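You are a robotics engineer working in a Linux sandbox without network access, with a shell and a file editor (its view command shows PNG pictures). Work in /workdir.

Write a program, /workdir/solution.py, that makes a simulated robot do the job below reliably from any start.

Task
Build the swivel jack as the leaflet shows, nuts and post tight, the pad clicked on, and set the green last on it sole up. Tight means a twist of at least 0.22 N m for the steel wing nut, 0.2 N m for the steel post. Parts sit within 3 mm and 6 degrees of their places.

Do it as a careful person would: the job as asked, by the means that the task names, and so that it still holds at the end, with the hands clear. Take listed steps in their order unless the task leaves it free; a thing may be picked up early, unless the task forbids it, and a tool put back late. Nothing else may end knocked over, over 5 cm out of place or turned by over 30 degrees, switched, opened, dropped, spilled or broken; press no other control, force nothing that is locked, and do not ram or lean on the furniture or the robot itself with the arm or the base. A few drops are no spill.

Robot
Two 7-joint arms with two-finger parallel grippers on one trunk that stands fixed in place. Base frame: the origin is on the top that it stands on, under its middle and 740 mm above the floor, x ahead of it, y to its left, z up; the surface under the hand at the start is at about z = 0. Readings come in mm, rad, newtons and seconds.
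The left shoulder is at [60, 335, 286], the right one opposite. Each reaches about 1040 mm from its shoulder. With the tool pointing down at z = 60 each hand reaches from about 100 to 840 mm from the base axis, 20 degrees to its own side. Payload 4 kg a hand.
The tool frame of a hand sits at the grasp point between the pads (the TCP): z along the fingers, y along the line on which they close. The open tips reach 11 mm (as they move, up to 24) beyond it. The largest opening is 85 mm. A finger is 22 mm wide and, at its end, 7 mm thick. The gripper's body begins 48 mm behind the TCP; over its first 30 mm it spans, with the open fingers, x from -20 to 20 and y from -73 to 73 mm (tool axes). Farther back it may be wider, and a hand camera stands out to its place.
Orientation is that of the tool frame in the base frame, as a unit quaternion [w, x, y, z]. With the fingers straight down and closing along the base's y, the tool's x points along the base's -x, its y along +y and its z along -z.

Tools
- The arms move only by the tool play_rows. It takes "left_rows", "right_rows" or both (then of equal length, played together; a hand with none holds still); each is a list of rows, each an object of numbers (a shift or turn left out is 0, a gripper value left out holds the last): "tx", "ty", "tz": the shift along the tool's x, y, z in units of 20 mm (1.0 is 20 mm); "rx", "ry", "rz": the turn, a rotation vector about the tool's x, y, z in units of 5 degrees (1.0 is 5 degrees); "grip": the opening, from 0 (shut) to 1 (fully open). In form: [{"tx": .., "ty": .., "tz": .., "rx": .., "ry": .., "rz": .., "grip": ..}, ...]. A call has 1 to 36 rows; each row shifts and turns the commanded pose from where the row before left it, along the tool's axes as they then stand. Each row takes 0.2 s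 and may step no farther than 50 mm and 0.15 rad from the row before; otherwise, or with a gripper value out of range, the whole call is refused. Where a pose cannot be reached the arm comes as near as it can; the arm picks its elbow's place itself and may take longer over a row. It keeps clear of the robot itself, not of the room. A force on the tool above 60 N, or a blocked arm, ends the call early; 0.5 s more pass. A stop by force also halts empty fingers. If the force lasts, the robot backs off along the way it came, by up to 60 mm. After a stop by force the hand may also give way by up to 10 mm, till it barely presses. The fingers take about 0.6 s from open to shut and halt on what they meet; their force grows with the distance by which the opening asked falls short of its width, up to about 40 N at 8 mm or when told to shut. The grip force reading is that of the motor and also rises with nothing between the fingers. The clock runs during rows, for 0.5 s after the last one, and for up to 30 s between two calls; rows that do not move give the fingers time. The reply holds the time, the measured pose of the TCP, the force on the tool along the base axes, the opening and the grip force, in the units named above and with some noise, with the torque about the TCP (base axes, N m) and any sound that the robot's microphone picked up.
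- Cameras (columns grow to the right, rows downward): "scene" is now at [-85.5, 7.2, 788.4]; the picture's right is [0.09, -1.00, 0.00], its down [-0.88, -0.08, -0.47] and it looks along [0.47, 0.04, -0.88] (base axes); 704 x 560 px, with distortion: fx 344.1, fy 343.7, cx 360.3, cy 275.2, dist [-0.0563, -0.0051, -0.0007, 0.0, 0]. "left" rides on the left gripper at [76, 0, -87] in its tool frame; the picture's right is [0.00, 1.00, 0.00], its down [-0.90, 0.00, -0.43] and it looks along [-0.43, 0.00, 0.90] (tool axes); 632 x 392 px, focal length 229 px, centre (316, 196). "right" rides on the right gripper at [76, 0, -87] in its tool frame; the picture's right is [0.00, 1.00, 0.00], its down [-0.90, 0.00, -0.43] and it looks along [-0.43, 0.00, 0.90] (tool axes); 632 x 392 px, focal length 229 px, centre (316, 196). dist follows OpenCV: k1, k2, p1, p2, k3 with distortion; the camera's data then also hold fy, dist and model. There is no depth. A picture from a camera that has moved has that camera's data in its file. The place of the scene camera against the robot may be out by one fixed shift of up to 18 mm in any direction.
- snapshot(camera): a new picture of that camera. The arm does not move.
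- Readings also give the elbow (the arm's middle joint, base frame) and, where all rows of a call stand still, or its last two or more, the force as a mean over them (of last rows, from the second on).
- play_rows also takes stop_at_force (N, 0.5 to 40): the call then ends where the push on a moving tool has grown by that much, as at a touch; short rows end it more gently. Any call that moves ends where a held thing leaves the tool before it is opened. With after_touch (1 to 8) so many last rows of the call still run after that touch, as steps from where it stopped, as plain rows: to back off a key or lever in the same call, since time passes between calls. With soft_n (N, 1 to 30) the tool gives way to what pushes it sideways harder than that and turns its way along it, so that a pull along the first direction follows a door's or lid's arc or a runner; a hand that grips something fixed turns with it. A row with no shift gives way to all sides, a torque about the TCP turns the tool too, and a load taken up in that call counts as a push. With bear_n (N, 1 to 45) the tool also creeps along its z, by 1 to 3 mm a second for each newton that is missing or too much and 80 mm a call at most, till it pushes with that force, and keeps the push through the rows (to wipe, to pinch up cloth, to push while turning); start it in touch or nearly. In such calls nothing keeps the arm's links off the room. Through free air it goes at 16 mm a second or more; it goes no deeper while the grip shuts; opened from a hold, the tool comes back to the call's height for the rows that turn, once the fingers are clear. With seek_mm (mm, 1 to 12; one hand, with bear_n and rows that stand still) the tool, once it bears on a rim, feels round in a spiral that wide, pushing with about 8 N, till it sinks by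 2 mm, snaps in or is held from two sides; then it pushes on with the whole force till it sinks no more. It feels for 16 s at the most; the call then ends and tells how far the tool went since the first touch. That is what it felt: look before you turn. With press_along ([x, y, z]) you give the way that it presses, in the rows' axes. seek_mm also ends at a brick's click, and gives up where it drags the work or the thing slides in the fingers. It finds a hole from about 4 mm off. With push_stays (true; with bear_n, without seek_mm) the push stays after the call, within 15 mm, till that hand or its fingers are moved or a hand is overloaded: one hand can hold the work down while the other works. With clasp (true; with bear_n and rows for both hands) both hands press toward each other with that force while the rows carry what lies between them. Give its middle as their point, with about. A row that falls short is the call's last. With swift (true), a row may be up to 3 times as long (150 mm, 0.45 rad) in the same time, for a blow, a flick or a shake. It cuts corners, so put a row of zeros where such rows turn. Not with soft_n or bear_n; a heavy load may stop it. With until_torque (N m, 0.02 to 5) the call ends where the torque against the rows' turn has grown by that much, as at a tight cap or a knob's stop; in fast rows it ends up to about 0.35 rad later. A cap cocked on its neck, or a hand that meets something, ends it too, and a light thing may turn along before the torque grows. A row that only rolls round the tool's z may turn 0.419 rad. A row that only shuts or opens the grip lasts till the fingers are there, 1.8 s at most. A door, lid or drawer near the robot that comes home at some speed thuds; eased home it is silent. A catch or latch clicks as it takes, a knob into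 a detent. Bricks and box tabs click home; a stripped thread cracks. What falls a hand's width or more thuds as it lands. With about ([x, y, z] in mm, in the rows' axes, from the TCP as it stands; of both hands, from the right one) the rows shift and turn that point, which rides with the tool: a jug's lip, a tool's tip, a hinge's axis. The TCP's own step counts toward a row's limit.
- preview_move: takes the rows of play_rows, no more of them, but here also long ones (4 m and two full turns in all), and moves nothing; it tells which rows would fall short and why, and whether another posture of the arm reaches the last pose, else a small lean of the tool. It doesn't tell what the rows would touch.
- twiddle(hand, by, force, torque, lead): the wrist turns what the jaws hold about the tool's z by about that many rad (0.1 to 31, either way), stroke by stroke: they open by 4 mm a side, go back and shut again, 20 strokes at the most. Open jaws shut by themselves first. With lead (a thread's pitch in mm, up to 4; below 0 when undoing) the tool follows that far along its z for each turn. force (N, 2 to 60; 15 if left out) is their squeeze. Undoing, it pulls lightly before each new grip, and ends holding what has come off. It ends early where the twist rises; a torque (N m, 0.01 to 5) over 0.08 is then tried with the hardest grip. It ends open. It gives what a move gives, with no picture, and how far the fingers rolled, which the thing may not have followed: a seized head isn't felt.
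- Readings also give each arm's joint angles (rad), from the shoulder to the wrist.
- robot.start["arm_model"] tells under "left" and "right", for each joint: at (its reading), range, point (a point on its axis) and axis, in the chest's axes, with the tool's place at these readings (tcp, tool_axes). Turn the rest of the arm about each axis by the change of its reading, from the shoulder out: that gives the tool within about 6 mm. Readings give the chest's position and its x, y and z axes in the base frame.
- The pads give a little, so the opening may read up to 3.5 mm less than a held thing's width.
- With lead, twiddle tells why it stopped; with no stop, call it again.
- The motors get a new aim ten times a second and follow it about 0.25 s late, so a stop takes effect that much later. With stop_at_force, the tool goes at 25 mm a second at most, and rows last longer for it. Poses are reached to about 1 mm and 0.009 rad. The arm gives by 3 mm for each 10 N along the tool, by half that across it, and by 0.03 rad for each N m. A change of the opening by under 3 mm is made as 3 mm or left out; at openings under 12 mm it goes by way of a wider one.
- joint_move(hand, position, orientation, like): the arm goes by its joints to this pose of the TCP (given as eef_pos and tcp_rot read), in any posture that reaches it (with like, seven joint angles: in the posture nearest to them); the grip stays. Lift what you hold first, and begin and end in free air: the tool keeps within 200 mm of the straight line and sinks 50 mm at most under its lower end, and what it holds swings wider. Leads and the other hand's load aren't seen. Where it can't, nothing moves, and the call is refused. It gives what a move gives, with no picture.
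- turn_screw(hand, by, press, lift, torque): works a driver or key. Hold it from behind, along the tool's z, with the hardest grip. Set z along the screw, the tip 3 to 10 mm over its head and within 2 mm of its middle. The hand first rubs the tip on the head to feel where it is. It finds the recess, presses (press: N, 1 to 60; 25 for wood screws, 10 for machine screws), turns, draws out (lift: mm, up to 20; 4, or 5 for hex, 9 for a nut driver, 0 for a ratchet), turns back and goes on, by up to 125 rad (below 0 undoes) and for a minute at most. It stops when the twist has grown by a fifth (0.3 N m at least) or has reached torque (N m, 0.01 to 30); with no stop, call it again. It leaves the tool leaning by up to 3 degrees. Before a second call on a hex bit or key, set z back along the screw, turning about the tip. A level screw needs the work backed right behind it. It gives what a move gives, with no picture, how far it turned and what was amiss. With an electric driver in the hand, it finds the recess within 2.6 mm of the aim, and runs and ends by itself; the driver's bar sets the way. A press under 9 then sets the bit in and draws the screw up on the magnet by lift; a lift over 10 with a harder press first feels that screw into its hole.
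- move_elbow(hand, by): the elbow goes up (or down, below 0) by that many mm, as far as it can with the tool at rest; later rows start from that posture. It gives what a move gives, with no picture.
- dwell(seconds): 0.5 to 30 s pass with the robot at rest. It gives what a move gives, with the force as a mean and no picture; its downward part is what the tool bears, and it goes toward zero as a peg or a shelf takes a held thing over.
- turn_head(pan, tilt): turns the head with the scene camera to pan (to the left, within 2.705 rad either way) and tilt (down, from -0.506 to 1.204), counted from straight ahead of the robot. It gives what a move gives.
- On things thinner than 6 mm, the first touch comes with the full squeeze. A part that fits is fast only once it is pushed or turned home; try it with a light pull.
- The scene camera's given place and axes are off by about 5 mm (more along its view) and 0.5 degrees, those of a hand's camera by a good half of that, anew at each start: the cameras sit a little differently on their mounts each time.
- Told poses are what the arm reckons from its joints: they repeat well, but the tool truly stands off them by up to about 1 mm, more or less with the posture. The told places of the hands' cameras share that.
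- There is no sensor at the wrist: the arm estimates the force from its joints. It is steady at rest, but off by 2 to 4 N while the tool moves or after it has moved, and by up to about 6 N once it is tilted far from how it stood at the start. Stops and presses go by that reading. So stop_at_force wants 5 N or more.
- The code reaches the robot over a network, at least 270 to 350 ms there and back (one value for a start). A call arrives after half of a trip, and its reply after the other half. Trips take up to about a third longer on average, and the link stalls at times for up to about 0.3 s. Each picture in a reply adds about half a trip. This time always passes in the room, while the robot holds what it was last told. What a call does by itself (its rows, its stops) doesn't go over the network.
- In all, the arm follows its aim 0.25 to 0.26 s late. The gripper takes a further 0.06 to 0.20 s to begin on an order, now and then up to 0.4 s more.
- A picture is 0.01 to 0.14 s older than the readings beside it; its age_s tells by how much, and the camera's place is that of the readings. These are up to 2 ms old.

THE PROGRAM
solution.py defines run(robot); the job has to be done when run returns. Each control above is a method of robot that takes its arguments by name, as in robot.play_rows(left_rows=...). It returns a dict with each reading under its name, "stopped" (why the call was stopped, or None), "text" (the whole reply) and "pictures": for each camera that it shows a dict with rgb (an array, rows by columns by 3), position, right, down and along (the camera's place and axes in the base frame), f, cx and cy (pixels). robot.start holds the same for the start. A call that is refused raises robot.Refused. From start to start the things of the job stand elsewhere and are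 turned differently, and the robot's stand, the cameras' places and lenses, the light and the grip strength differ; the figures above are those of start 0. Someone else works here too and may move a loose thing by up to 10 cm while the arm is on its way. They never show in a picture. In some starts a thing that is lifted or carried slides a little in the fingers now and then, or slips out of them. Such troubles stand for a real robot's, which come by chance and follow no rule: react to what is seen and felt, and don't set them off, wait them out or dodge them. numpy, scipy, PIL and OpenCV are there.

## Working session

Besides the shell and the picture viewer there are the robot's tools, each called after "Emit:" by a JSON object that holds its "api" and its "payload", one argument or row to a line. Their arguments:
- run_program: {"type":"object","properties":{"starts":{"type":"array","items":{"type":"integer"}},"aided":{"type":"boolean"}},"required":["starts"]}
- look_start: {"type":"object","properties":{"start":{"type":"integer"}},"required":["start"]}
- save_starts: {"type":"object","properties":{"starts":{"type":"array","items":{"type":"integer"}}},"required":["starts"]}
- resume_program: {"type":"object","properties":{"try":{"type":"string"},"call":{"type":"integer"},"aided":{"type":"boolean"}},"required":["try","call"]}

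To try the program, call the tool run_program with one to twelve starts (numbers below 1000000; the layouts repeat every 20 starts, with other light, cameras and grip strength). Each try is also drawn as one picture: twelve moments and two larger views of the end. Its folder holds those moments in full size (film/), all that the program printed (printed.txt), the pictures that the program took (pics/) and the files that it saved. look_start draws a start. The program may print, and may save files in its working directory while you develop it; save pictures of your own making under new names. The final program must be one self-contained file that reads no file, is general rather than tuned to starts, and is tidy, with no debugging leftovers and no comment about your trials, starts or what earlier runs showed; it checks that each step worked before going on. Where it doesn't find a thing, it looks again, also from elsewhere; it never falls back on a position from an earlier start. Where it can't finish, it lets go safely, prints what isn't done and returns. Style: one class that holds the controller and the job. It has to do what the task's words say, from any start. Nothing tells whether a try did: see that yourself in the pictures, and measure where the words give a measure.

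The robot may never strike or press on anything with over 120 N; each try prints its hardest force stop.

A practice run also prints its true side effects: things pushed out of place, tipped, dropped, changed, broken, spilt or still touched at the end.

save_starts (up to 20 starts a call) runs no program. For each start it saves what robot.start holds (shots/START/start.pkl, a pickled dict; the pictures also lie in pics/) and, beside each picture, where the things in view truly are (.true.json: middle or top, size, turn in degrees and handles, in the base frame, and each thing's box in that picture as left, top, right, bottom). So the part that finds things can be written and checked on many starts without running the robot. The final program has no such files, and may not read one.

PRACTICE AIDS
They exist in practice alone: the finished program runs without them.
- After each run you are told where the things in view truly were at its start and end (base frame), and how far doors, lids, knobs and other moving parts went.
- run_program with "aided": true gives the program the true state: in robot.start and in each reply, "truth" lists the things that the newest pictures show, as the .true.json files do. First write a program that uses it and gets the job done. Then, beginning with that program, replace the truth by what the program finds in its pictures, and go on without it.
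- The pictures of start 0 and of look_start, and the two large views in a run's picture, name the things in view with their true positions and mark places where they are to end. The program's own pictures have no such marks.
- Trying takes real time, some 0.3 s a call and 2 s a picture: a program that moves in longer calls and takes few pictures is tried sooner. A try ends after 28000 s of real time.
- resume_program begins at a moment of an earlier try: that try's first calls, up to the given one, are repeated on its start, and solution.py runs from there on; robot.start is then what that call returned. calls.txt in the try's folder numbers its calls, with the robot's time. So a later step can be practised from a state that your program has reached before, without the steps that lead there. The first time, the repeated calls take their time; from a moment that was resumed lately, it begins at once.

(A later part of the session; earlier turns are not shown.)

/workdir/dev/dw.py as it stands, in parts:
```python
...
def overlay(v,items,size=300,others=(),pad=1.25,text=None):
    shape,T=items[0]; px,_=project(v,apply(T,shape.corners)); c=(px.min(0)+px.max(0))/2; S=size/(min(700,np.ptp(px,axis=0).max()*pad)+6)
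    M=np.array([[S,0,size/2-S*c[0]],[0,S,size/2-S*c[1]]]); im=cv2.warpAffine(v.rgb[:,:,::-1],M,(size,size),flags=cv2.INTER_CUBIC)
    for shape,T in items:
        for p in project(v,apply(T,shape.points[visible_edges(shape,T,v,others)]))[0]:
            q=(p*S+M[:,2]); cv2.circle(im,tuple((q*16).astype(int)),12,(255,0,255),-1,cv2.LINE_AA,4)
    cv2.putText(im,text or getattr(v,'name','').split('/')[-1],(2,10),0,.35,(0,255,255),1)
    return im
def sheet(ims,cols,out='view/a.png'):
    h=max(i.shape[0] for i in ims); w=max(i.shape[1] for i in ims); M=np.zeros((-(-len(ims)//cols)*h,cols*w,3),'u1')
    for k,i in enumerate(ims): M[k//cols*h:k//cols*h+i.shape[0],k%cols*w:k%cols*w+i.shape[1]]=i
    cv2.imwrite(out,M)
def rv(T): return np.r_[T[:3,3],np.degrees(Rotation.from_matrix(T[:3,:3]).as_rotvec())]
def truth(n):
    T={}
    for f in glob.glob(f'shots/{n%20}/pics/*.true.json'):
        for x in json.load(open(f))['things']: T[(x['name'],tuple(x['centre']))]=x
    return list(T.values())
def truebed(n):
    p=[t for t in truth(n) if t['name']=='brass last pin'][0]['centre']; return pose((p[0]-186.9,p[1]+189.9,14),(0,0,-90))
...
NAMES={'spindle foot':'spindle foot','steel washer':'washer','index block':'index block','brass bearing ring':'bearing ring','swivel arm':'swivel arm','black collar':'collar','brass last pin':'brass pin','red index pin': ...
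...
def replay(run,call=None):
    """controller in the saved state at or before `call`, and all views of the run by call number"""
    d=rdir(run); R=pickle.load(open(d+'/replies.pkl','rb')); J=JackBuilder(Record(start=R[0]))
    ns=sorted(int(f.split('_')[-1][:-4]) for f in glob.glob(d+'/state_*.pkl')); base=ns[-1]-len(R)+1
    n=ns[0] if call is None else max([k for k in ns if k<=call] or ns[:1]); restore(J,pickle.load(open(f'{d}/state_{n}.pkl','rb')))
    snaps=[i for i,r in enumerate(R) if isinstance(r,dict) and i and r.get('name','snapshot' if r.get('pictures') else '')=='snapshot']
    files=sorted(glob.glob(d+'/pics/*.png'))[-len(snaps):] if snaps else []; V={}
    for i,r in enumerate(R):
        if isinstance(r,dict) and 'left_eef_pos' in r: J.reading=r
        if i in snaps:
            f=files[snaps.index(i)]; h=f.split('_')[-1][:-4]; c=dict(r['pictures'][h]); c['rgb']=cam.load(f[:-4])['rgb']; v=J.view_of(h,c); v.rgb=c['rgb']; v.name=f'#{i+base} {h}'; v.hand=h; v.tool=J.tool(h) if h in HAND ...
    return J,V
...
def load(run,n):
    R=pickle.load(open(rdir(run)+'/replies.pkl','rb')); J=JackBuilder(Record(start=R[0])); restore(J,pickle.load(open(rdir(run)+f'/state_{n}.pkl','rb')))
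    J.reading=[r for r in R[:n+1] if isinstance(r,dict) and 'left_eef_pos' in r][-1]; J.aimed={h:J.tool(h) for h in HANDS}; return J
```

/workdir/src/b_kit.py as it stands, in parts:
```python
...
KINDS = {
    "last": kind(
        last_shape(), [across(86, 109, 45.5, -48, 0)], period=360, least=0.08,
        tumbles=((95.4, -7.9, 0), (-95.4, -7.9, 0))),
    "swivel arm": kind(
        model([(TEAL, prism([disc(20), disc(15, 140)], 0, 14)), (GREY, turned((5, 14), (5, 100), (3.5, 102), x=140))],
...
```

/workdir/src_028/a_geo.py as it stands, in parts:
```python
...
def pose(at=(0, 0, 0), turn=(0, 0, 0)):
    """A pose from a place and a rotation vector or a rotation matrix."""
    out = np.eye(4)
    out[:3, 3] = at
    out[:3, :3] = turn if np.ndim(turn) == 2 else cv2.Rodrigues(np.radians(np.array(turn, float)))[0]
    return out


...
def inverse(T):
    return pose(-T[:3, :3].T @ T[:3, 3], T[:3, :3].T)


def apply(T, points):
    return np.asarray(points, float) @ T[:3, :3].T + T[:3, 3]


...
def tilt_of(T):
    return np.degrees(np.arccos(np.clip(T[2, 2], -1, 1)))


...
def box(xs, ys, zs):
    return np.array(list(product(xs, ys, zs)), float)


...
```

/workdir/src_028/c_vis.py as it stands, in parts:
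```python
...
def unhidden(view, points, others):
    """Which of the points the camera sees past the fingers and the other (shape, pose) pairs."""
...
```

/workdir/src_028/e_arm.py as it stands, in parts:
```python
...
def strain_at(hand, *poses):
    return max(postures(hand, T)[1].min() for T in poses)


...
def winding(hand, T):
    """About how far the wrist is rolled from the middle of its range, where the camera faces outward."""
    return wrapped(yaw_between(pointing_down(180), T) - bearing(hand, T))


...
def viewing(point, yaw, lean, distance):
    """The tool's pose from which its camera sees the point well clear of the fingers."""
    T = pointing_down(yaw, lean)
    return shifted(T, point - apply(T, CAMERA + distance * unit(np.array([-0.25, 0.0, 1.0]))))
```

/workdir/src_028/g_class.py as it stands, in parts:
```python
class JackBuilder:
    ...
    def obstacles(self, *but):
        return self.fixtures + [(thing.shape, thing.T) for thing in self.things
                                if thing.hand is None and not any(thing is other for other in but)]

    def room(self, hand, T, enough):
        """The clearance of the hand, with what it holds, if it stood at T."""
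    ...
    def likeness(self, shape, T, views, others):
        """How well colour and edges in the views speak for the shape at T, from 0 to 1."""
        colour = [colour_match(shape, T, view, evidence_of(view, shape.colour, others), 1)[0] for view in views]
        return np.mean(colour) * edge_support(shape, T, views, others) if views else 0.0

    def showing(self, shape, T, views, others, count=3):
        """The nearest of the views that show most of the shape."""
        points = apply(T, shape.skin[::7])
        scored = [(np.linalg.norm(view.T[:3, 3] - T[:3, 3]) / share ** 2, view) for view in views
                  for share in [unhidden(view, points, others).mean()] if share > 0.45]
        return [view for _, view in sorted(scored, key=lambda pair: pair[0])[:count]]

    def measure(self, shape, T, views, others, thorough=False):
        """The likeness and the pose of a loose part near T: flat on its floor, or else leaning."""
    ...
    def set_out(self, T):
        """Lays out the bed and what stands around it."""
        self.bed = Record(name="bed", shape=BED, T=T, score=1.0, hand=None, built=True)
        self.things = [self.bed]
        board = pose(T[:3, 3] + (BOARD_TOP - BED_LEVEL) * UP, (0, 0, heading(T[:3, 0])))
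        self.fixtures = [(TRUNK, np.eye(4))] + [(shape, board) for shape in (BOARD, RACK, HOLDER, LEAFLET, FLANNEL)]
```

```bash
cd /workdir && cat src/c_vis.py src/d_find.py
```

```text
# ---------------------------------------------------------------- measuring in pictures

def project(view, points):
    local = (points - view.T[:3, 3]) @ view.T[:3, :3]
    depth = np.maximum(local[..., 2:], 1.0)
    return local[..., :2] / depth * view.f + view.centre, depth[..., 0]


def on_level(view, pixels, z):
    """Where the pixels' rays meet a level plane."""
    pixels = np.asarray(pixels, float)
    rays = np.concatenate([(pixels - view.centre) / view.f, np.ones_like(pixels[..., :1])], -1) @ view.T[:3, :3].T
    return view.T[:3, 3] + rays * (z - view.T[2, 3]) / np.minimum(rays[..., 2:], -1e-3)


def in_picture(view, points):
    pixel, depth = project(view, points)
    height, width = view.free.shape
    inside = (depth > 20) & (pixel > 3).all(-1) & (pixel < (width - 4, height - 4)).all(-1)
    pixel = np.where(inside[..., None], pixel, 0).round().astype(int)
    return inside & view.free[pixel[..., 1], pixel[..., 0]]


def hidden_by(shape, eye, points):
    hidden = np.zeros(len(points), bool)
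    for piece in shape.solids:
        near = points @ piece.planes[:, :3].T + piece.planes[:, 3] + 0.15
        fall = near - (piece.planes[:, :3] @ eye + piece.planes[:, 3] + 0.15)
        t = near / np.where(np.abs(fall) < 1e-9, 1e-9, fall)
        hidden |= np.where(fall > 0, t, 0.0).max(1) < np.where(fall > 0, 1.0, t).min(1)
    return hidden


def unhidden(view, points, others):
    """Which of the points the camera sees past the fingers and the other (shape, pose) pairs."""
    seen, eye = in_picture(view, points), view.T[:3, 3]
    low, high = np.minimum(points.min(0), eye), np.maximum(points.max(0), eye)
    for shape, T in others:
        corners = apply(T, shape.corners)
        if (corners.min(0) < high).all() and (corners.max(0) > low).all() and seen.any():
            back = inverse(T)
            seen[seen] = ~hidden_by(shape, apply(back, eye), apply(back, points[seen]))
    return seen


def visible_edges(shape, T, view, others=()):
    toward = apply(inverse(T), view.T[:3, 3]) - shape.points
    a, b = (toward * shape.first).sum(1) > 0, (toward * shape.second).sum(1) > 0
    index = np.flatnonzero((a != b) | (shape.sharp & a))
    return index[unhidden(view, apply(T, shape.points[index]), [(shape, T), *others])]


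def in_the_way(shape, T, views, others):
    """Those of the others that hide some of the shape in one of the views."""
    points = apply(T, shape.skin[::5])
    ends = np.vstack([points, *(view.T[:3, 3] for view in views)])
    low, high = ends.min(0), ends.max(0)
    return [(other, place) for other, place in others for corners in [apply(place, other.corners)]
            if (corners.min(0) < high).all() and (corners.max(0) > low + 0.5).all() for back in [inverse(place)]
            if any(hidden_by(other, apply(back, view.T[:3, 3]), apply(back, points)).any() for view in views)]


def match_edges(shape, T, view, index, reach):
    """For each edge sample, the nearest step in the picture across that edge."""
    points = apply(T, shape.points[index])
    pixel, depth = project(view, points)
    along = project(view, points + shape.tangents[index] @ T[:3, :3].T)[0] - pixel
    normal = unit(along)[:, ::-1] * (1, -1)
    offsets = np.arange(-reach - 1, reach + 1.01, 0.5)
    at = (pixel[:, None] + offsets[:, None] * normal[:, None]).astype(np.float32)
    profile = cv2.remap(view.tones, at[..., 0], at[..., 1], cv2.INTER_LINEAR, borderMode=cv2.BORDER_REPLICATE)
    slope = np.linalg.norm(profile[:, 2:] - profile[:, :-2], axis=2)
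    left, mid, right = slope[:, :-2], slope[:, 1:-1], slope[:, 2:]
    strength = mid / (mid + 0.03) * ((mid >= left) & (mid >= right))
    best = np.arange(len(index)), (strength * np.exp(-0.5 * (offsets[2:-2] / (0.6 * reach)) ** 2)).argmax(1)
    left, mid, right = left[best], mid[best], right[best]
    miss = offsets[2:-2][best[1]] + 0.25 * np.clip((right - left) / np.maximum(2 * mid - left - right, 1e-6), -1, 1)
    sight = (pixel - view.centre) / view.f
    pull = np.c_[normal, -(normal * sight).sum(1)] * (view.f / depth)[:, None] @ view.T[:3, :3].T
    return Record(points=points, pull=pull, miss=miss, strength=strength[best] ** 2,
                  length=np.minimum(np.linalg.norm(along, axis=1), 4.0))


def slopes(match, centre):
    """How the matched edges move in the picture with a shift and with a turn about the centre."""
    return np.c_[match.pull, np.radians(np.cross(match.points - centre, match.pull))]


def robust_step(J, matches, reach, prior, moved):
    miss = np.concatenate([m.miss for m in matches])
    trust = np.concatenate([m.strength * m.length for m in matches]) * 0.3
    step = np.zeros(len(moved))
    for _ in range(4):
        weighted = J.T * (trust / (1 + ((miss - J @ step) / (0.25 * reach)) ** 2))
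        step = np.linalg.solve(weighted @ J + prior, weighted @ miss - prior @ moved)
    return step


def fit(shape, T, views, slack, reaches=(6, 4, 3, 2, 2), others=(), axes=np.eye(3)):
    """The pose near T whose edges match the views; slack bounds its shifts and turns along the axes."""
    frame = np.kron(np.eye(2), axes)
    prior, moved = frame @ np.diag(1 / np.square(slack)) @ frame.T, np.zeros(6)
    others = in_the_way(shape, T, views, others)
    for reach in reaches:
        centre = apply(T, shape.middle)
        matches = [match_edges(shape, T, view, index, reach) for view in views
                   for index in [visible_edges(shape, T, view, others)] if len(index)]
        if not matches:
            break
        step = robust_step(np.vstack([slopes(m, centre) for m in matches]), matches, reach, prior, moved)
        moved += step
        T = twisted(T, step[:3], step[3:], centre)
    return T


def edge_support(shape, T, views, others=(), holes_only=False):
    """The share of the shape's visible edges that the views show, from 0 to 1. With no hole facing them, a little."""
    got = total = 0.0
    for view in views:
        index = visible_edges(shape, T, view, others)
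        if holes_only:
            facing = (unit(apply(inverse(T), view.T[:3, 3]) - shape.points) * shape.first).sum(1) > 0.35
            index = index[(facing & (shape.first == shape.second).all(1))[index]]
        if len(index):
            m = match_edges(shape, T, view, index, 2)
            got += (m.length * m.strength * np.exp(-0.5 * (m.miss / 0.7) ** 2)).sum()
            total += m.length.sum()
    return (got + 0.5 * holes_only) / (total + 5)


def calibrate(shape, T, views):
    """How the camera truly sits on its mount, and the pose of a level thing seen in all the views."""
    mount, moved = np.eye(4), np.zeros(12)
    prior = np.diag(1 / np.square([4, 4, 4, 0.4, 0.4, 0.4, 30, 30, 0.02, 0.01, 0.01, 10]))
    for reach in (14, 12, 10, 10, 8, 8, 6, 6, 4, 4, 3, 3, 2, 2, 2):
        blocks, matches = [], []
        for view in views:
            view.T = view.told @ mount
            index = visible_edges(shape, T, view)
            if len(index) > 20:
                matches.append(match_edges(shape, T, view, index, reach))
                own = -slopes(matches[-1], view.T[:3, 3]) @ np.kron(np.eye(2), view.T[:3, :3])
                blocks.append(np.c_[own, slopes(matches[-1], T[:3, 3])])
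        step = robust_step(np.vstack(blocks), matches, reach, prior, moved)
        moved += step
        mount, T = mount @ pose(step[:3], step[3:6]), twisted(T, step[6:9], step[9:], T[:3, 3])
    for view in views:
        view.T = view.told @ mount
    return Record(mount=mount, T=T, support=edge_support(shape, T, views))


# ---------------------------------------------------------------- finding things by colour

def chroma(rgb):
    tones = np.log(cv2.GaussianBlur(rgb.astype(np.float32), (0, 0), 0.7) + 6)
    return tones[..., ::2] - tones[..., 1:2]


def wood_tint(view):
    """The colour cast of the bench top, which fills most of a view from above."""
    rows, columns = np.nonzero(view.free[::4, ::4])
    spots = on_level(view, 4 * np.c_[columns, rows], 0)
    bench = (np.abs(spots[:, :2] - (300, 100)) < (220, 500)).all(1)
    tints = view.chroma[::4, ::4][rows[bench], columns[bench]]
    warmth = tints[:, 0] - tints[:, 1]
    return np.median(tints[warmth > np.percentile(warmth, 40)], axis=0)


def colours_of(tints):
    """The colour of each pixel, from its tint against the wood's."""
    red, blue = np.moveaxis(tints, -1, 0)
    return np.select([(red < -0.4) & (red + blue < -0.6), red < -0.27, (blue < -0.27) & (red < 0.3),
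                      (red > 0.25) & (blue > -0.1 - red / 5), blue - 0.6 * red > 0.21],
                     [GREEN, TEAL, GOLD, RED, GREY], WOOD).astype(np.uint8)


def fill(canvas, pixels, value):
    outline = cv2.convexHull((np.clip(pixels, -2e4, 2e4) * 16).astype(np.int32))
    cv2.fillConvexPoly(canvas, outline, value, shift=4)


def paint(canvas, shape, T, view, corner=(0, 0), value=None):
    """Draws the shape's pieces from the back to the front, each in its colour or all in one value."""
    pieces = [(apply(T, piece.corners), piece.colour) for piece in shape.solids]
    for points, colour in sorted(pieces, key=lambda piece: -piece[0].mean(0) @ view.T[:3, 2]):
        depth = (points - view.T[:3, 3]) @ view.T[:3, 2] - 30
        ahead = depth > 0
        share = depth[ahead, None] / (depth[ahead, None] - depth[~ahead])
        cut = points[ahead, None] + share[..., None] * (points[~ahead] - points[ahead, None])
        if ahead.any():
            pixels = project(view, np.vstack([points[ahead], cut.reshape(-1, 3)]))[0]
            fill(canvas, pixels - corner, colour if value is None else value)


def colour_match(shape, T, view, evidence, reach=0):
    """How well the shape's outline fits the evidence of its colour, and the best shift in pixels."""
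    corners = apply(T, shape.corners)
    pixels = project(view, corners)[0]
    corner, size = np.floor(pixels.min(0)) - 5, np.ceil(np.ptp(pixels, axis=0)).astype(int) + 11
    if size.max() > 700:
        return 0.0, np.zeros(2)
    drawn = np.zeros(size[::-1], np.uint8)
    paint(drawn, shape, T, view, corner)
    inside, covered = (drawn == shape.colour).astype(np.float32), (drawn > 0).astype(np.uint8)
    if shape.colour == GREY:  # steel mirrors the wood except where it faces up
        top = np.full(size[::-1], 0.15, np.float32)
        fill(top, pixels[corners[:, 2] > corners[:, 2].max() - 9 * np.sin(np.radians(tilt_of(T))) - 1] - corner, 1)
        inside *= top
    for x, y, radius, low, high in shape.holes:
        z = high if T[2, 2] > 0 else low
        if z is not None:
            fill(inside, project(view, apply(T, turned((radius, z), x=x, y=y, sides=12)))[0] - corner, 0)
    around = cv2.dilate(covered, np.ones((7, 7), np.uint8)) > covered
    stencil = (inside / max(inside.sum(), 1) - around / max(around.sum(), 1)).astype(np.float32)
    window = cv2.warpAffine(evidence, np.c_[np.eye(2), reach - corner], tuple(size + 2 * reach),
                            flags=cv2.INTER_NEAREST, borderValue=0.3)
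    _, best, _, at = cv2.minMaxLoc(cv2.matchTemplate(window, stencil, cv2.TM_CCORR))
    return max(best, 0.0), np.array(at, float) - reach


def mark_plates(view, built):
    """Notes where the view shows the tops of the built plates, and where those look smooth and thus bare."""
    faces, grey = np.zeros_like(view.colours), view.tones.mean(2)
    pieces = [(apply(thing.T, piece.corners), k == 0 and thing.name in PLATES and thing.name != "index block")
              for thing in built for k, piece in enumerate(thing.shape.solids)]
    pieces.append((apply(built[0].T, LABEL + 0.1 * UP), False))
    for number, (points, wide) in enumerate(sorted(pieces, key=lambda piece: piece[0][:, 2].max())):
        pixels, depth = project(view, points)
        if depth.min() > 30:
            fill(faces, pixels, 0)
            fill(faces, pixels[points[:, 2] > points[:, 2].max() - 1], wide * (number + 1))
    for number in np.unique(faces * view.free)[1:]:
        face = smooth = cv2.erode((view.free & (faces == number)).astype(np.uint8), np.ones((3, 3), np.uint8)) > 0
        for _ in range(3):
            trust = (smooth + 0.02 * face).astype(np.float32)
            shading = cv2.blur(grey * trust, (61, 61)) / (cv2.blur(trust, (61, 61)) + 1e-6)
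            smooth = face & (np.abs(grey - shading) < 0.05)
        view.plates, view.bare = view.plates | face, view.bare | smooth


def evidence_of(view, colour, others):
    """1 where the view shows the colour, 0 where not, and a little where other things are in the way."""
    covered = (~view.free).astype(np.uint8)
    for shape, T in others:
        if shape.solids[0].colour != WOOD:
            paint(covered, shape, T, view, value=1)
    covered = (cv2.dilate(covered, np.ones((3, 3), np.uint8)) > 0) & ~view.plates
    return np.where(covered, 0.3, (view.colours == colour) & ~view.bare).astype(np.float32)


def shows_colour(shape, T, view):
    """Whether any of the shape's colour is there. Steel may take on any colour."""
    return shape.colour == GREY or colour_match(shape, T, view, evidence_of(view, shape.colour, ()))[0] > 0.1


def blobs(view, evidence):
    """Patches of the colour, as their pixel and their area in mm2 on the bench."""
    mask = cv2.morphologyEx((evidence > 0.5).astype(np.uint8), cv2.MORPH_OPEN, np.ones((2, 2), np.uint8))
    _, _, stats, centres = cv2.connectedComponentsWithStats(cv2.dilate(mask, np.ones((3, 3), np.uint8)))
    depth = project(view, on_level(view, centres[1:], 20))[1]
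    return zip(centres[1:], stats[1:, cv2.CC_STAT_AREA] * (depth / view.f) ** 2)
```

```bash
cd /workdir && cat > /tmp/a.py <<'EOF'
exec(open('/workdir/dev/dw.py').read())
for run,n in (('030_start88',460),('030_start89',572)):
    J=load(run,n)
    for t in J.things:
        if not t.built: print(t.name,apply(t.T,t.shape.middle).round(0),round(tilt_of(t.T)),round(t.score,2))
    print()
EOF
python3 /tmp/a.py; grep -E "spot +->|confirm <(sleeve|post)" runs/030_start88/log.txt | sed -E 's/  +/ /g' | cut -c1-250 | head -20;  grep -E "spot +->|confirm <(brass)" runs/030_start89/log.txt | sed -E 's/  +/ /g' | cut -c1-150 | head -50
```

```text
last [452. 507.  67.] 0 0.38
saddle [ 474. -220.   23.] 0 0.34
pad [ 360. -223.   18.] 0 0.61
spacer [ 255. -301.   17.] 0 0.63
spacer [ 294. -176.   17.] 0 0.51
brass pin [438. -76.  33.] 0 0.29
post [ 427. -318.   14.] 0 0.47
sleeve [ 527. -143.   11.] 90 0.19

last [457. 440.  67.] 0 0.34
saddle [ 444. -312.   23.] 0 0.36
pad [ 358. -249.   18.] 0 0.5
spacer [ 177. -113.   17.] 0 0.49
sleeve [440. -82.  41.] 0 0.37
spacer [ 438. -127.   42.] 90 0.26
brass pin [ 154. -221.    5.] 90 0.0

 spot -> None <last [453.2 507. 12.2 0. -0. 61.8] s0.38> <swivel arm [449.7 118.7 12.1 0. -0. 115.7] s0.47> <spindle foot [253. 308.3 12.1 -0. -0. 89.8] s0.39> <saddle [ 473.6 -220.4 12.1 -0. -0. 1. ] s0.34> <pad [ 360.5 -223.3 12.2 -0. -0. 0.7] s0.6
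 spot -> None <wing nut [114.4 -5.9 8.3 80.8 47.1 47.1] s0.31>
 spot -> None <wing nut [114.3 -6.4 8.3 80.4 48. 48. ] s0.36>
 spot -> None <wing nut [339.7 -95.4 20.4 91. 3.7 -26.1] s0.35>
 confirm <post [ 428.4 -314.8 24.9 -114.8 23.1 114.8] s0.22> . -> True by [ 1.1 3.2 24.9]
 confirm <post [ 428.4 -314.8 24.9 -114.8 23.1 114.8] s0.22> . -> False by [0. 0. 0.]
 spot -> None <post [ 423.2 -285.7 12.2 0. -0. -3.3] s0.36>
 confirm <post [ 450.4 -306.1 24.6 108.9 31.6 -108.9] s0.28> . -> True by [ 27.1 -20.4 12.4]
 confirm <post [ 450.4 -306.1 24.6 108.9 31.6 -108.9] s0.28> . -> False by [0. 0. 0.]
 spot -> None <post [ 400.3 -276.7 24.9 70. 68.8 -70. ] s0.31>
 confirm <post [ 400.3 -276.7 24.9 70. 68.8 -70. ] s0.31> . -> False by [0. 0. 0.]
 spot -> None <post [ 422.4 -300.1 12.2 -0. 0. 1.5] s0.23>
 confirm <post [ 449.2 -298.6 24.9 103.8 38.2 -103.8] s0.24> . -> True by [26.8 1.5 12.8]
 confirm <post [ 449.2 -298.6 24.9 103.8 38.2 -103.8] s0.24> . -> False by [0. 0. 0.]
 spot -> None <post [ 408.3 -292. 12.2 0. 0. 0.9] s0.28>
 confirm <post [ 435.8 -303.7 12.2 -0. 0. -4.4] s0.19> . -> True by [ 27.5 -11.7 -0. ]
 confirm <post [ 440.9 -306.9 18.4 -11.6 -26.9 -5.9] s0.16> . -> True by [ 5.1 -3.2 6.2]
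 confirm <post [ 440.9 -306.9 18.4 -11.6 -26.9 -5.9] s0.16> . -> False by [0. 0. 0.]
 spot -> None <post [ 420.4 -284.9 12.2 0. -0. -6.4] s0.46>
 confirm <post [ 432.2 -305.4 12.2 -0. 0. 0.7] s0.18> . -> True by [ 11.7 -20.5 0. ]
 spot -> None <last [456.6 440.4 12. 0. -0. 134.5] s0.34> <swivel arm [415. 217.7 12. 0. 0. -98.2] s0.51> <spindle foot [252.8 258.4 12. -0. 0. 89.7] 
 spot -> None <wing nut [ 314.7 -319.8 20.2 46.4 -115.5 -124.3] s0.29>
 spot -> None <wing nut [ 273.1 -210.6 24.2 105.4 -67.8 -38.4] s0.31>
 spot -> None <brass pin [ 155.1 -242.4 5. -72.3 67.3 72.3] s0.17>
 spot -> None <spacer [ 441.5 -130.8 42.3 -104.5 37.4 104.5] s0.23>
 confirm <brass pin [ 155.1 -242.4 5. -72.3 67.3 72.3] s0.17> . -> False by [0. 0. 0.]
 confirm <brass pin [ 155.1 -242.4 5. -72.3 67.3 72.3] s0.00> . -> False by [0. 0. 0.]
 confirm <brass pin [ 155.1 -242.4 5. -72.3 67.3 72.3] s0.00> . -> False by [0. 0. 0.]
 spot -> None <brass pin [ 156.6 -227.3 4.3 -40.1 61.6 69.8] s0.19>
 confirm <brass pin [ 156.6 -227.3 4.3 -40.1 61.6 69.8] s0.19> . -> False by [0. 0. 0.]
 spot -> None <brass pin [ 162.6 -231.7 9.8 -93.7 28.9 27.8] s0.20>
 confirm <brass pin [ 162.6 -231.7 9.8 -93.7 28.9 27.8] s0.20> . -> False by [0. 0. 0.]
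 spot -> None <brass pin [ 154.3 -246.6 5. -70.2 68.7 70.2] s0.18>
 confirm <brass pin [ 154.3 -246.6 5. -70.2 68.7 70.2] s0.18> . -> False by [0. 0. 0.]
 spot -> None <brass pin [ 167.4 -234.2 16.6 -91.1 73.4 73.1] s0.19>
 confirm <brass pin [ 167.4 -234.2 16.6 -91.1 73.4 73.1] s0.19> . -> False by [0. 0. 0.]
 spot -> None <brass pin [ 163.7 -232.6 16.6 -88.5 78.9 70.3] s0.21>
 confirm <brass pin [ 163.7 -232.6 16.6 -88.5 78.9 70.3] s0.21> . -> False by [0. 0. 0.]
 spot -> None <brass pin [ 162.8 -229.9 12.3 -76.9 76.4 63. ] s0.19>
 confirm <brass pin [ 162.8 -229.9 12.3 -76.9 76.4 63. ] s0.19> . -> False by [0. 0. 0.]
 spot -> None <brass pin [ 162.8 -232. 9.3 -93.6 26.2 25.8] s0.18>
 confirm <brass pin [ 162.8 -232. 9.3 -93.6 26.2 25.8] s0.18> . -> False by [0. 0. 0.]
 spot -> None <brass pin [ 160.8 -230.2 8.3 -31.3 114.4 105.2] s0.16>
 confirm <brass pin [ 160.8 -230.2 8.3 -31.3 114.4 105.2] s0.16> . -> False by [0. 0. 0.]
 spot -> None <brass pin [ 162.4 -231.6 8.8 -76.4 69. 64.6] s0.19>
 confirm <brass pin [ 162.4 -231.6 8.8 -76.4 69. 64.6] s0.19> . -> False by [0. 0. 0.]
 spot -> None <brass pin [ 162.8 -231.7 9.9 -86.1 53.7 49.7] s0.19>
 confirm <brass pin [ 162.8 -231.7 9.9 -86.1 53.7 49.7] s0.19> . -> False by [0. 0. 0.]
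 spot -> None <brass pin [ 162.7 -231.6 9.8 -94.1 27.4 27.3] s0.19>
 confirm <brass pin [ 162.7 -231.6 9.8 -94.1 27.4 27.3] s0.19> . -> False by [0. 0. 0.]
```

```bash
cd /workdir && cat > /tmp/a.py <<'EOF'
exec(open('/workdir/dev/dw.py').read())
ims=[]
J,V=replay('030_start88'); end=min(k for k in V if k>0); S=[v for k,v in V.items()][:10]
for t in J.things: print(t.name,apply(t.T,t.shape.middle).round(0),round(tilt_of(t.T)),round(t.score,2))
post=[t for t in J.things if t.name=='post'][0]
J.things=[t for t in J.things if t.name not in('post','sleeve')]; O=J.obstacles()
for name,T in (('post',post.T),('sleeve',pose((420,-290,12))),('post',pose((304,-57,12)))):
    sh=KINDS[name]; seen=J.showing(sh,T,S,O); sc,T2=J.measure(sh,T,seen,O); print(name,len(seen),round(sc,2),rv(T2),[round(J.likeness(sh,T2,[v],O),2) for v in seen])
    ims+=[overlay(v,[(sh,T2)],250,pad=2.5) for v in seen]+[np.zeros((250,250,3),'u1')]*(3-len(seen))
J,V=replay('030_start89'); S=[v for k,v in V.items()][:10]
for t in J.things: print(t.name,apply(t.T,t.shape.middle).round(0),round(tilt_of(t.T)),round(t.score,2))
J.things=[t for t in J.things if t.name not in('brass pin',)]; O=J.obstacles()
for name,T in (('spacer',pose((161,-211,13))@pose((0,0,-5))),('brass pin',pose((438,-127,12)))):
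    sh=KINDS[name]; seen=J.showing(sh,T,S,O); sc,T2=J.measure(sh,T,seen,O,True); print(name,len(seen),round(sc,2),rv(T2),[round(J.likeness(sh,T2,[v],O),2) for v in seen])
    ims+=[overlay(v,[(sh,T2)],250,pad=2.5) for v in seen]+[np.zeros((250,250,3),'u1')]*(3-len(seen))
sheet(ims,6)
EOF
python3 /tmp/a.py
```

```text
bed [251. 113.  31.] 0 1.0
last [452. 507.  67.] 0 0.38
swivel arm [420. 180.  63.] 0 0.47
spindle foot [253. 308.  41.] 0 0.39
saddle [ 474. -220.   23.] 0 0.34
pad [ 360. -223.   18.] 0 0.61
index pin [372.  24.  21.] 90 0.47
spacer [ 255. -301.   17.] 0 0.63
bearing ring [  15. -203.    4.] 0 0.56
spacer [ 295. -176.   17.] 0 0.51
brass pin [438. -76.  33.] 0 0.29
post [ 427. -318.   14.] 0 0.47
wing nut [123. -11.   8.] 90 0.41
washer [273. 486.  22.] 0 0.41
wing nut [ 186. -151.   20.] 90 0.35
index block [176. 441.  25.] 0 0.25
washer [223. 486.  22.] 0 0.24
sleeve [ 527. -143.   11.] 90 0.19
collar [159. -75.  11.] 29 0.4
post 1 0.47 [ 427.3 -318.     0.    -0.     0.    -0.2] [np.float64(0.42)]
sleeve 1 0.48 [ 420.5 -290.4   12.2    0.    -0.    -1.1] [np.float64(0.44)]
post 3 0.45 [304.4 -56.9  12.2  -0.    0.    0.9] [np.float64(0.38), np.float64(0.44), np.float64(0.38)]Traceback (most recent call last):
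  File "/tmp/a.py", line 10, in <module>
    J,V=replay('030_start89'); S=[v for k,v in V.items()][:10]
        ~~~~~~^^^^^^^^^^^^^^^
  File "<string>", line 52, in replay
KeyError: 'right'
```

View /workdir/view/a.png

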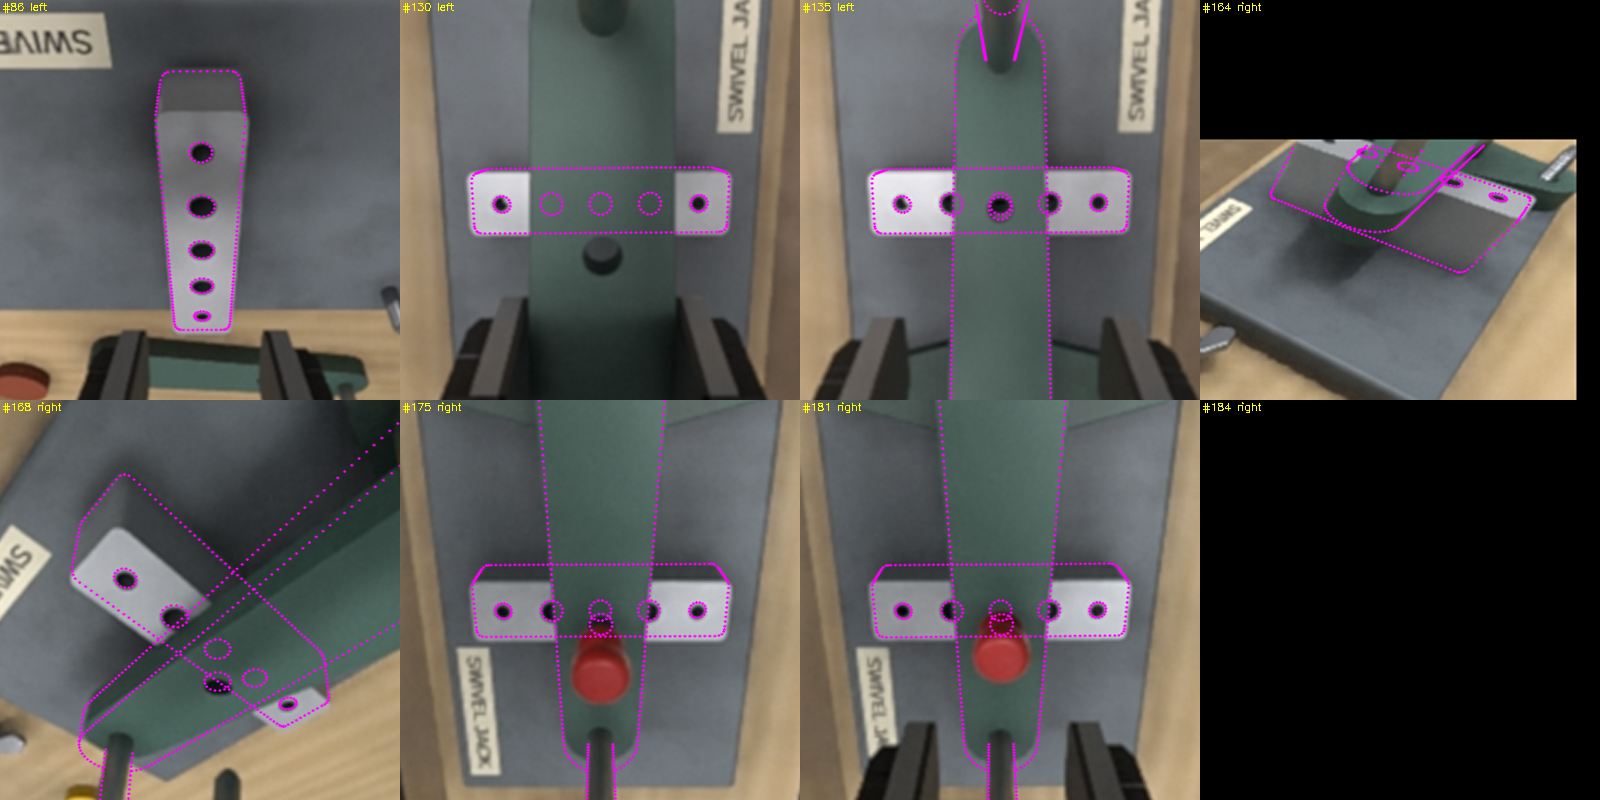

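```bash
cd /workdir && ls runs/030_start89/pics/*.png | wc -l; ls runs/030_start89/pics/*.png | head -5;  ls runs/030_start89/pics/*.png | tail -2; grep -c "pic[0-9]*$" runs/030_start89/log.txt; ls runs/030_start88/pics/*.png | wc -l;  grep -c "pic[0-9]*$" runs/030_start88/log.txt
```

```text
214
runs/030_start89/pics/000_left.png
runs/030_start89/pics/000_right.png
runs/030_start89/pics/000_scene.png
runs/030_start89/pics/008_right.png
runs/030_start89/pics/011_right.png
runs/030_start89/pics/994_right.png
runs/030_start89/pics/997_right.png
211
123
120
```

```bash
cd /workdir && sed -i "s|files=sorted(glob.glob(d+'/pics/\*.png'))\[|files=sorted(glob.glob(d+'/pics/*.png'),key=lambda f:int(f.split('/')[-1].split('_')[0]))[|" dev/dw.py && python3 /tmp/a.py | tail -21
```

```text
sleeve 1 0.48 [ 420.5 -290.4   12.2    0.    -0.    -1.1] [np.float64(0.44)]
post 3 0.45 [304.4 -56.9  12.2  -0.    0.    0.9] [np.float64(0.38), np.float64(0.44), np.float64(0.38)]
bed [251.  63.  31.] 0 1.0
last [457. 440.  67.] 0 0.34
swivel arm [405. 151.  63.] 0 0.51
spindle foot [253. 258.  40.] 0 0.34
saddle [ 444. -312.   23.] 0 0.33
pad [ 358. -249.   18.] 0 0.6
index pin [ 465. -225.   21.] 90 0.47
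spacer [ 177. -113.   17.] 0 0.49
bearing ring [ 177. -299.   16.] 0 0.47
spacer [ 161. -212.   13.] 61 0.35
post [ 255. -345.   26.] 0 0.58
sleeve [440. -82.  41.] 0 0.44
washer [273. 435.  22.] 0 0.4
index block [246. 477.  25.] 0 0.39
wing nut [ 279. -247.   20.] 90 0.35
collar [  97. -205.    4.] 0 0.33
washer [223. 436.  22.] 0 0.32
spacer 2 0.04 [ 160.4 -211.    12.    -0.     0.    -0.7] [np.float64(0.06), np.float64(0.02)]
brass pin 2 0.22 [ 437.6 -126.3   12.    -0.    -0.     2.1] [np.float64(0.06), np.float64(0.32)]
```

View /workdir/view/a.png

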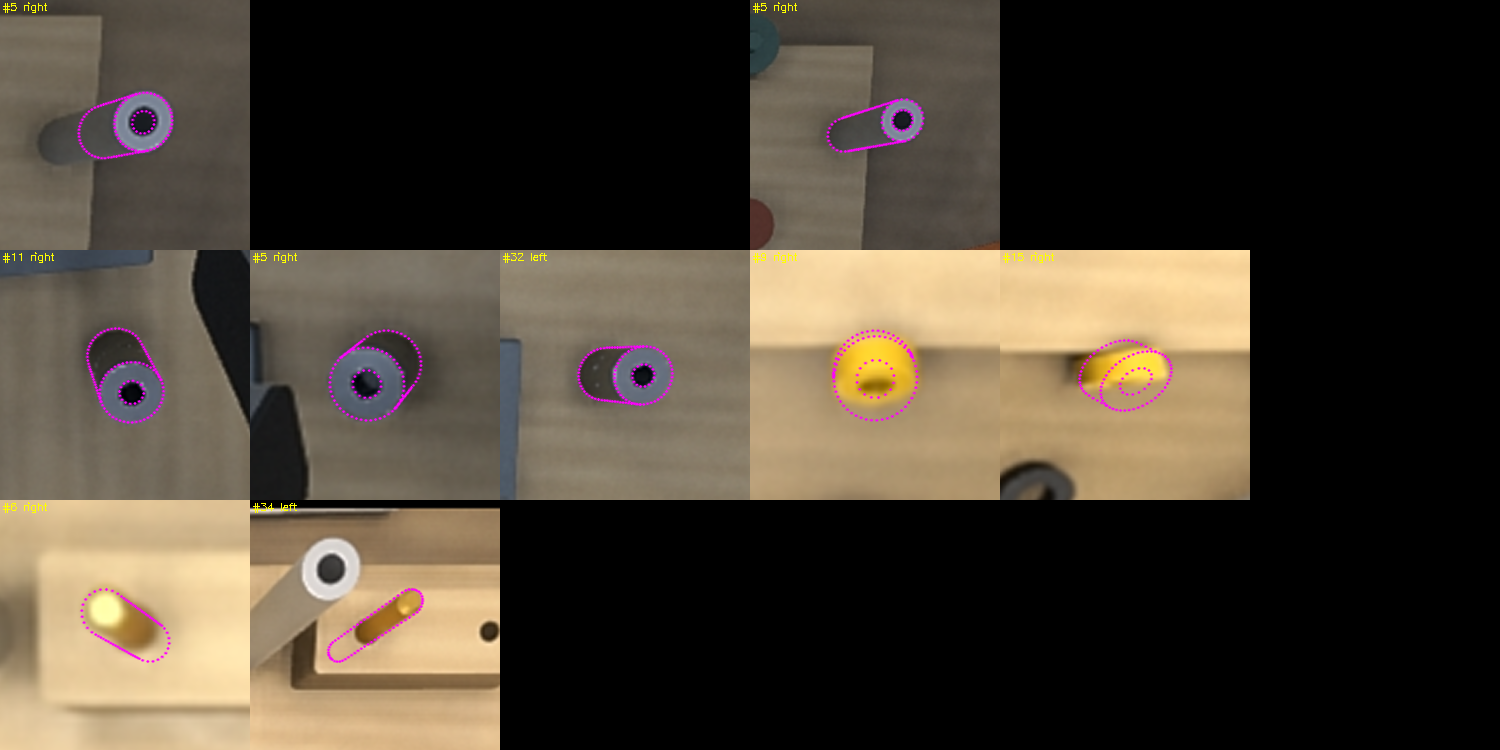

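```bash
cd /workdir && cat > /tmp/a.py <<'EOF'
exec(open('/workdir/dev/dw.py').read())
J,V=replay('030_start88'); S=[v for k,v in V.items()][:10]
for y in range(300,-301,-50):
    print(f'{y:5}',' '.join(str(sum(bool(unhidden(v,apply(J.bed.T,box((x-12,x+12),(y-12,y+12),(20,))),J.fixtures[:1]).all()) and np.linalg.norm(v.T[:3,3]-apply(J.bed.T,(x,y,0)))<480 for v in S)) for x in range(-550,551,50)))
P=np.array([apply(inverse(truebed(n)),t['centre']) for n in range(20) for t in truth(n) if t['name'] in NAMES])
for y in range(300,-301,-50):
    print(f'{y:5}',' '.join(str(min(9,(np.abs(P[:,:2]-(x,y))<25).all(1).sum())).replace('0','.') for x in range(-550,551,50)))
for v in S: print(apply(inverse(J.bed.T),v.T[:3,3]),v.T[:3,2])
EOF
python3 /tmp/a.py
```

```text
  300 0 0 0 0 0 0 0 0 2 2 2 1 2 2 2 1 1 1 1 1 1 1 1
  250 1 1 1 1 1 1 1 1 3 4 6 6 5 3 1 1 1 1 1 1 1 1 1
  200 1 1 1 1 1 2 2 2 2 5 7 7 7 4 2 2 2 2 1 1 1 1 1
  150 1 1 1 1 1 2 2 2 2 6 7 7 7 4 2 2 2 2 1 1 1 1 1
  100 1 1 1 1 1 2 3 2 2 5 7 7 7 3 2 2 2 2 1 1 1 1 1
   50 2 2 2 1 1 3 5 6 5 9 9 9 8 5 4 3 3 2 0 0 1 1 1
    0 1 1 1 1 1 4 5 6 5 7 7 8 8 4 5 4 4 3 1 1 1 1 0
  -50 1 1 1 1 1 2 3 4 4 6 8 8 8 5 5 3 3 3 3 1 1 1 1
 -100 1 1 1 1 2 2 3 4 2 4 7 7 7 3 2 2 2 2 2 1 1 1 1
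 -150 1 1 1 0 2 2 0 0 0 4 7 7 7 2 1 2 2 2 1 0 0 0 1
 -200 0 0 0 0 1 1 0 0 0 6 6 5 5 0 0 1 1 1 1 0 0 0 0
 -250 0 0 0 0 1 1 0 0 0 5 6 5 0 0 0 1 1 1 1 0 0 0 0
 -300 0 0 0 1 1 1 0 0 0 3 3 1 1 0 0 1 1 1 1 0 0 0 0
  300 . . . . . . . . . . . . . . . . 1 . . . . . .
  250 . . . . 1 . . . . . . . . . . . 1 2 . . . . .
  200 . . . 3 4 3 1 . . 2 . . 1 . 4 9 1 3 5 3 2 . .
  150 . . . 1 1 . 6 . 1 2 5 8 1 2 2 3 5 5 5 5 1 . .
  100 . . 1 . 1 . . . . . . 1 . 5 1 . 1 4 5 2 . . .
   50 . . 1 . 1 2 . . . . . . . . 2 5 3 8 3 4 . . .
    0 . . 1 1 9 4 . 9 . . . . . . 2 3 3 4 1 3 . . .
  -50 . . . . 9 4 . . . . . . . . 3 5 7 . 2 7 . . .
 -100 . . . 1 1 2 . . . . . . . 4 5 6 7 2 2 . . . .
 -150 . . . . . . . . . . . . . 5 2 . 3 3 . . . . .
 -200 . . . . . . . . . . . . 1 1 . 1 . 4 3 . . . .
 -250 . . . . . . . . . . . . . 2 . . . 1 . . . . .
 -300 . . . . . . . . . . . . . . . . . . . . . . .
[245.8 129.3 296.6] [-0.1  0.  -1. ]
[245.2 -48.8 289.1] [-0.4 -0.  -0.9]
[ 29.6   7.3 245.7] [-0.  -0.1 -1. ]
[-15.   28.7 268.2] [-0.4 -0.  -0.9]
[ 49.   16.2 239.4] [-0.   0.4 -0.9]
[-260.1  117.   297.2] [-0.1  0.  -1. ]
[-260.2   40.5  291.1] [-0.4  0.  -0.9]
[ 37.9   5.1 242.4] [-0.   0.4 -0.9]
[ -0.5  59.4 278. ] [-0.1 -0.  -1. ]
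[ 28.3  -2.  248.2] [-0.  -0.1 -1. ]
```

```bash
cd /workdir && cat > /tmp/a.py <<'EOF'
exec(open('/workdir/dev/dw.py').read())
J,V=replay('030_start88'); S=[v for k,v in V.items()][:10]; v0=S[0]; M=inverse(v0.tool)@v0.T
def fake(hand,x,y,yaw,d):
    point=apply(J.bed.T,(x,y,0)); o=[]
    for (i,yw),(k,lean) in product(enumerate([yaw,yaw-25,yaw+25]),enumerate((-20,0,-35,15))):
        T=viewing(point,yw,lean,d); o.append((strain_at(hand,T)+.3*i+.3*k+9*(abs(winding(hand,T))>155),T,yw,lean))
    c,T,yw,lean=min([a for a in o if J.room(hand,a[1],25)>=25],key=lambda a:a[0]); print(hand,x,y,round(c,2),yw,lean,T[:3,3])
    return Record(**{**vars(v0),'T':T@M})
for n in (8,9,1,2):
  J.set_out(truebed(n)); S=[]
  for hand,side,nearest in (("right",1,-130),("left",-1,-30)):
    L=[(260*side,150,180,300),(380*side,110,180-70*side,300),(340*side,nearest+30,180-70*side,300),(260*side,nearest,180,300),(20*side,0,180+85*side,250),(0,20-70*side,180,280),(0,0,180-85*side,250)]
    S+=[fake(hand,*l) for l in L]
  if n in (8,1):
   for y in range(300,-301,-50):
    print(f'{y:5}',' '.join(str(min(9,sum(bool(unhidden(v,apply(J.bed.T,box((x-12,x+12),(y-12,y+12),(20,))),J.fixtures[:1]).all()) and np.linalg.norm(v.T[:3,3]-apply(J.bed.T,(x,y,0)))<450 for v in S))) for x in range(-550,551,50)))
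EOF
python3 /tmp/a.py | grep -vE "^(left|right) (-?20|0) "
```

```text
right 260 150 0.0 180 -20 [ 328.3 -147.1  204.6]
right 380 110 0.0 110 -20 [ 336.2 -198.7  204.6]
right 340 -100 9.47 85 -20 [ 157.4 -154.5  204.6]
right 260 -130 0.31 180 0 [ 117.9 -147.1  218. ]
left -260 150 0.3 180 -20 [328.3 372.9 204.6]
left -380 110 0.0 250 -20 [336.2 424.5 204.6]
left -340 0 0.3 250 0 [250.  449.9 218. ]
left -260 -30 0.4 180 0 [217.9 372.9 218. ]
  300 0 0 1 1 2 2 2 1 2 2 1 1 0 0 0 1 1 1 1 1 2 1 0
  250 1 1 2 2 3 3 3 3 4 3 6 6 5 3 2 1 2 2 2 2 2 1 1
  200 1 2 2 3 3 4 3 3 3 5 7 7 7 4 2 2 3 4 3 3 3 2 1
  150 1 2 2 3 3 4 4 3 3 5 7 7 7 4 2 2 4 4 3 3 3 3 1
  100 1 3 3 4 4 5 5 4 3 5 8 8 7 2 2 3 4 4 3 3 3 3 1
   50 3 3 4 3 3 5 8 8 5 7 9 9 8 6 4 5 4 4 2 2 3 3 2
    0 2 2 3 3 3 5 8 8 6 7 7 8 8 5 6 5 5 5 3 3 3 2 1
  -50 2 2 3 3 4 5 6 6 5 7 7 8 8 5 5 4 4 5 4 3 3 2 2
 -100 2 3 3 3 3 3 4 5 3 5 8 8 8 3 3 3 3 3 3 3 3 2 2
 -150 1 3 3 2 3 3 0 0 1 2 7 7 6 4 2 3 3 3 3 0 0 0 2
 -200 0 2 2 2 3 2 0 0 0 3 6 5 5 0 0 1 2 2 3 0 0 0 0
 -250 0 1 1 1 2 2 0 0 0 5 5 5 0 0 0 1 2 2 2 1 0 0 0
 -300 0 0 1 1 1 1 0 0 0 3 3 2 0 0 0 1 2 2 2 1 0 0 0
right 260 150 0.05 180 -20 [ 328.3 -197.1  204.6]
right 380 110 0.0 110 -20 [ 336.2 -248.7  204.6]
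right 340 -100 9.38 85 -20 [ 157.4 -204.5  204.6]
right 260 -130 0.9 180 15 [ 170.8 -197.1  211.9]
left -260 150 0.3 180 0 [397.9 322.9 218. ]
left -380 110 0.0 250 -20 [336.2 374.5 204.6]
left -340 0 0.31 250 0 [250.  399.9 218. ]
left -260 -30 0.41 180 0 [217.9 322.9 218. ]
right 260 150 0.0 180 -20 [328.3 -47.1 204.6]
right 380 110 0.0 110 -20 [336.2 -98.7 204.6]
right 340 -100 0.3 110 0 [ 150.  -124.1  218. ]
right 260 -130 0.9 180 15 [170.8 -47.1 211.9]
left -260 150 0.05 180 -20 [328.3 472.9 204.6]
left -380 110 0.0 250 -20 [336.2 524.5 204.6]
left -340 0 0.3 250 0 [250.  549.9 218. ]
left -260 -30 0.3 180 0 [217.9 472.9 218. ]
  300 0 0 1 1 2 2 2 1 0 1 3 2 0 0 0 1 1 1 1 1 2 1 0
  250 1 1 2 2 3 3 3 3 3 2 5 6 5 4 2 1 2 2 2 2 2 1 1
  200 1 2 2 3 3 3 3 3 4 4 7 7 7 5 3 3 3 3 3 2 2 2 1
  150 1 2 2 3 3 3 4 3 3 4 7 7 7 5 4 3 4 3 3 2 2 2 1
  100 1 3 3 4 4 5 5 4 4 5 8 8 7 3 3 4 4 4 3 3 2 2 1
   50 3 3 4 3 3 5 7 7 5 7 9 9 8 7 5 6 5 4 2 2 2 2 2
    0 2 2 3 3 3 5 7 8 6 7 7 7 8 6 5 5 6 5 3 3 2 1 1
  -50 2 2 3 3 4 4 5 5 4 7 7 8 8 5 4 4 4 4 4 3 3 2 1
 -100 2 3 3 3 3 3 4 4 5 7 8 8 8 5 3 3 3 3 3 3 3 2 2
 -150 1 3 3 2 3 3 2 3 0 0 8 8 7 5 2 3 3 3 3 3 3 0 0
 -200 0 2 2 2 3 2 1 1 0 0 5 7 5 3 0 0 0 2 3 3 3 0 0
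 -250 0 1 1 1 2 2 1 1 0 0 5 5 5 3 0 0 0 2 2 2 2 2 0
 -300 0 0 1 1 1 1 1 0 0 1 2 2 3 3 0 0 0 2 2 1 1 1 0
right 260 150 0.0 180 -20 [ 378.3 -147.1  204.6]
right 380 110 0.0 110 -20 [ 386.2 -198.7  204.6]
right 340 -100 0.07 110 -20 [ 176.2 -158.7  204.6]
right 260 -130 0.11 180 -20 [  98.3 -147.1  204.6]
left -260 150 0.05 180 -20 [378.3 372.9 204.6]
left -380 110 0.0 250 -20 [386.2 424.5 204.6]
left -340 0 0.17 250 -20 [276.2 384.5 204.6]
left -260 -30 0.3 180 0 [267.9 372.9 218. ]
```

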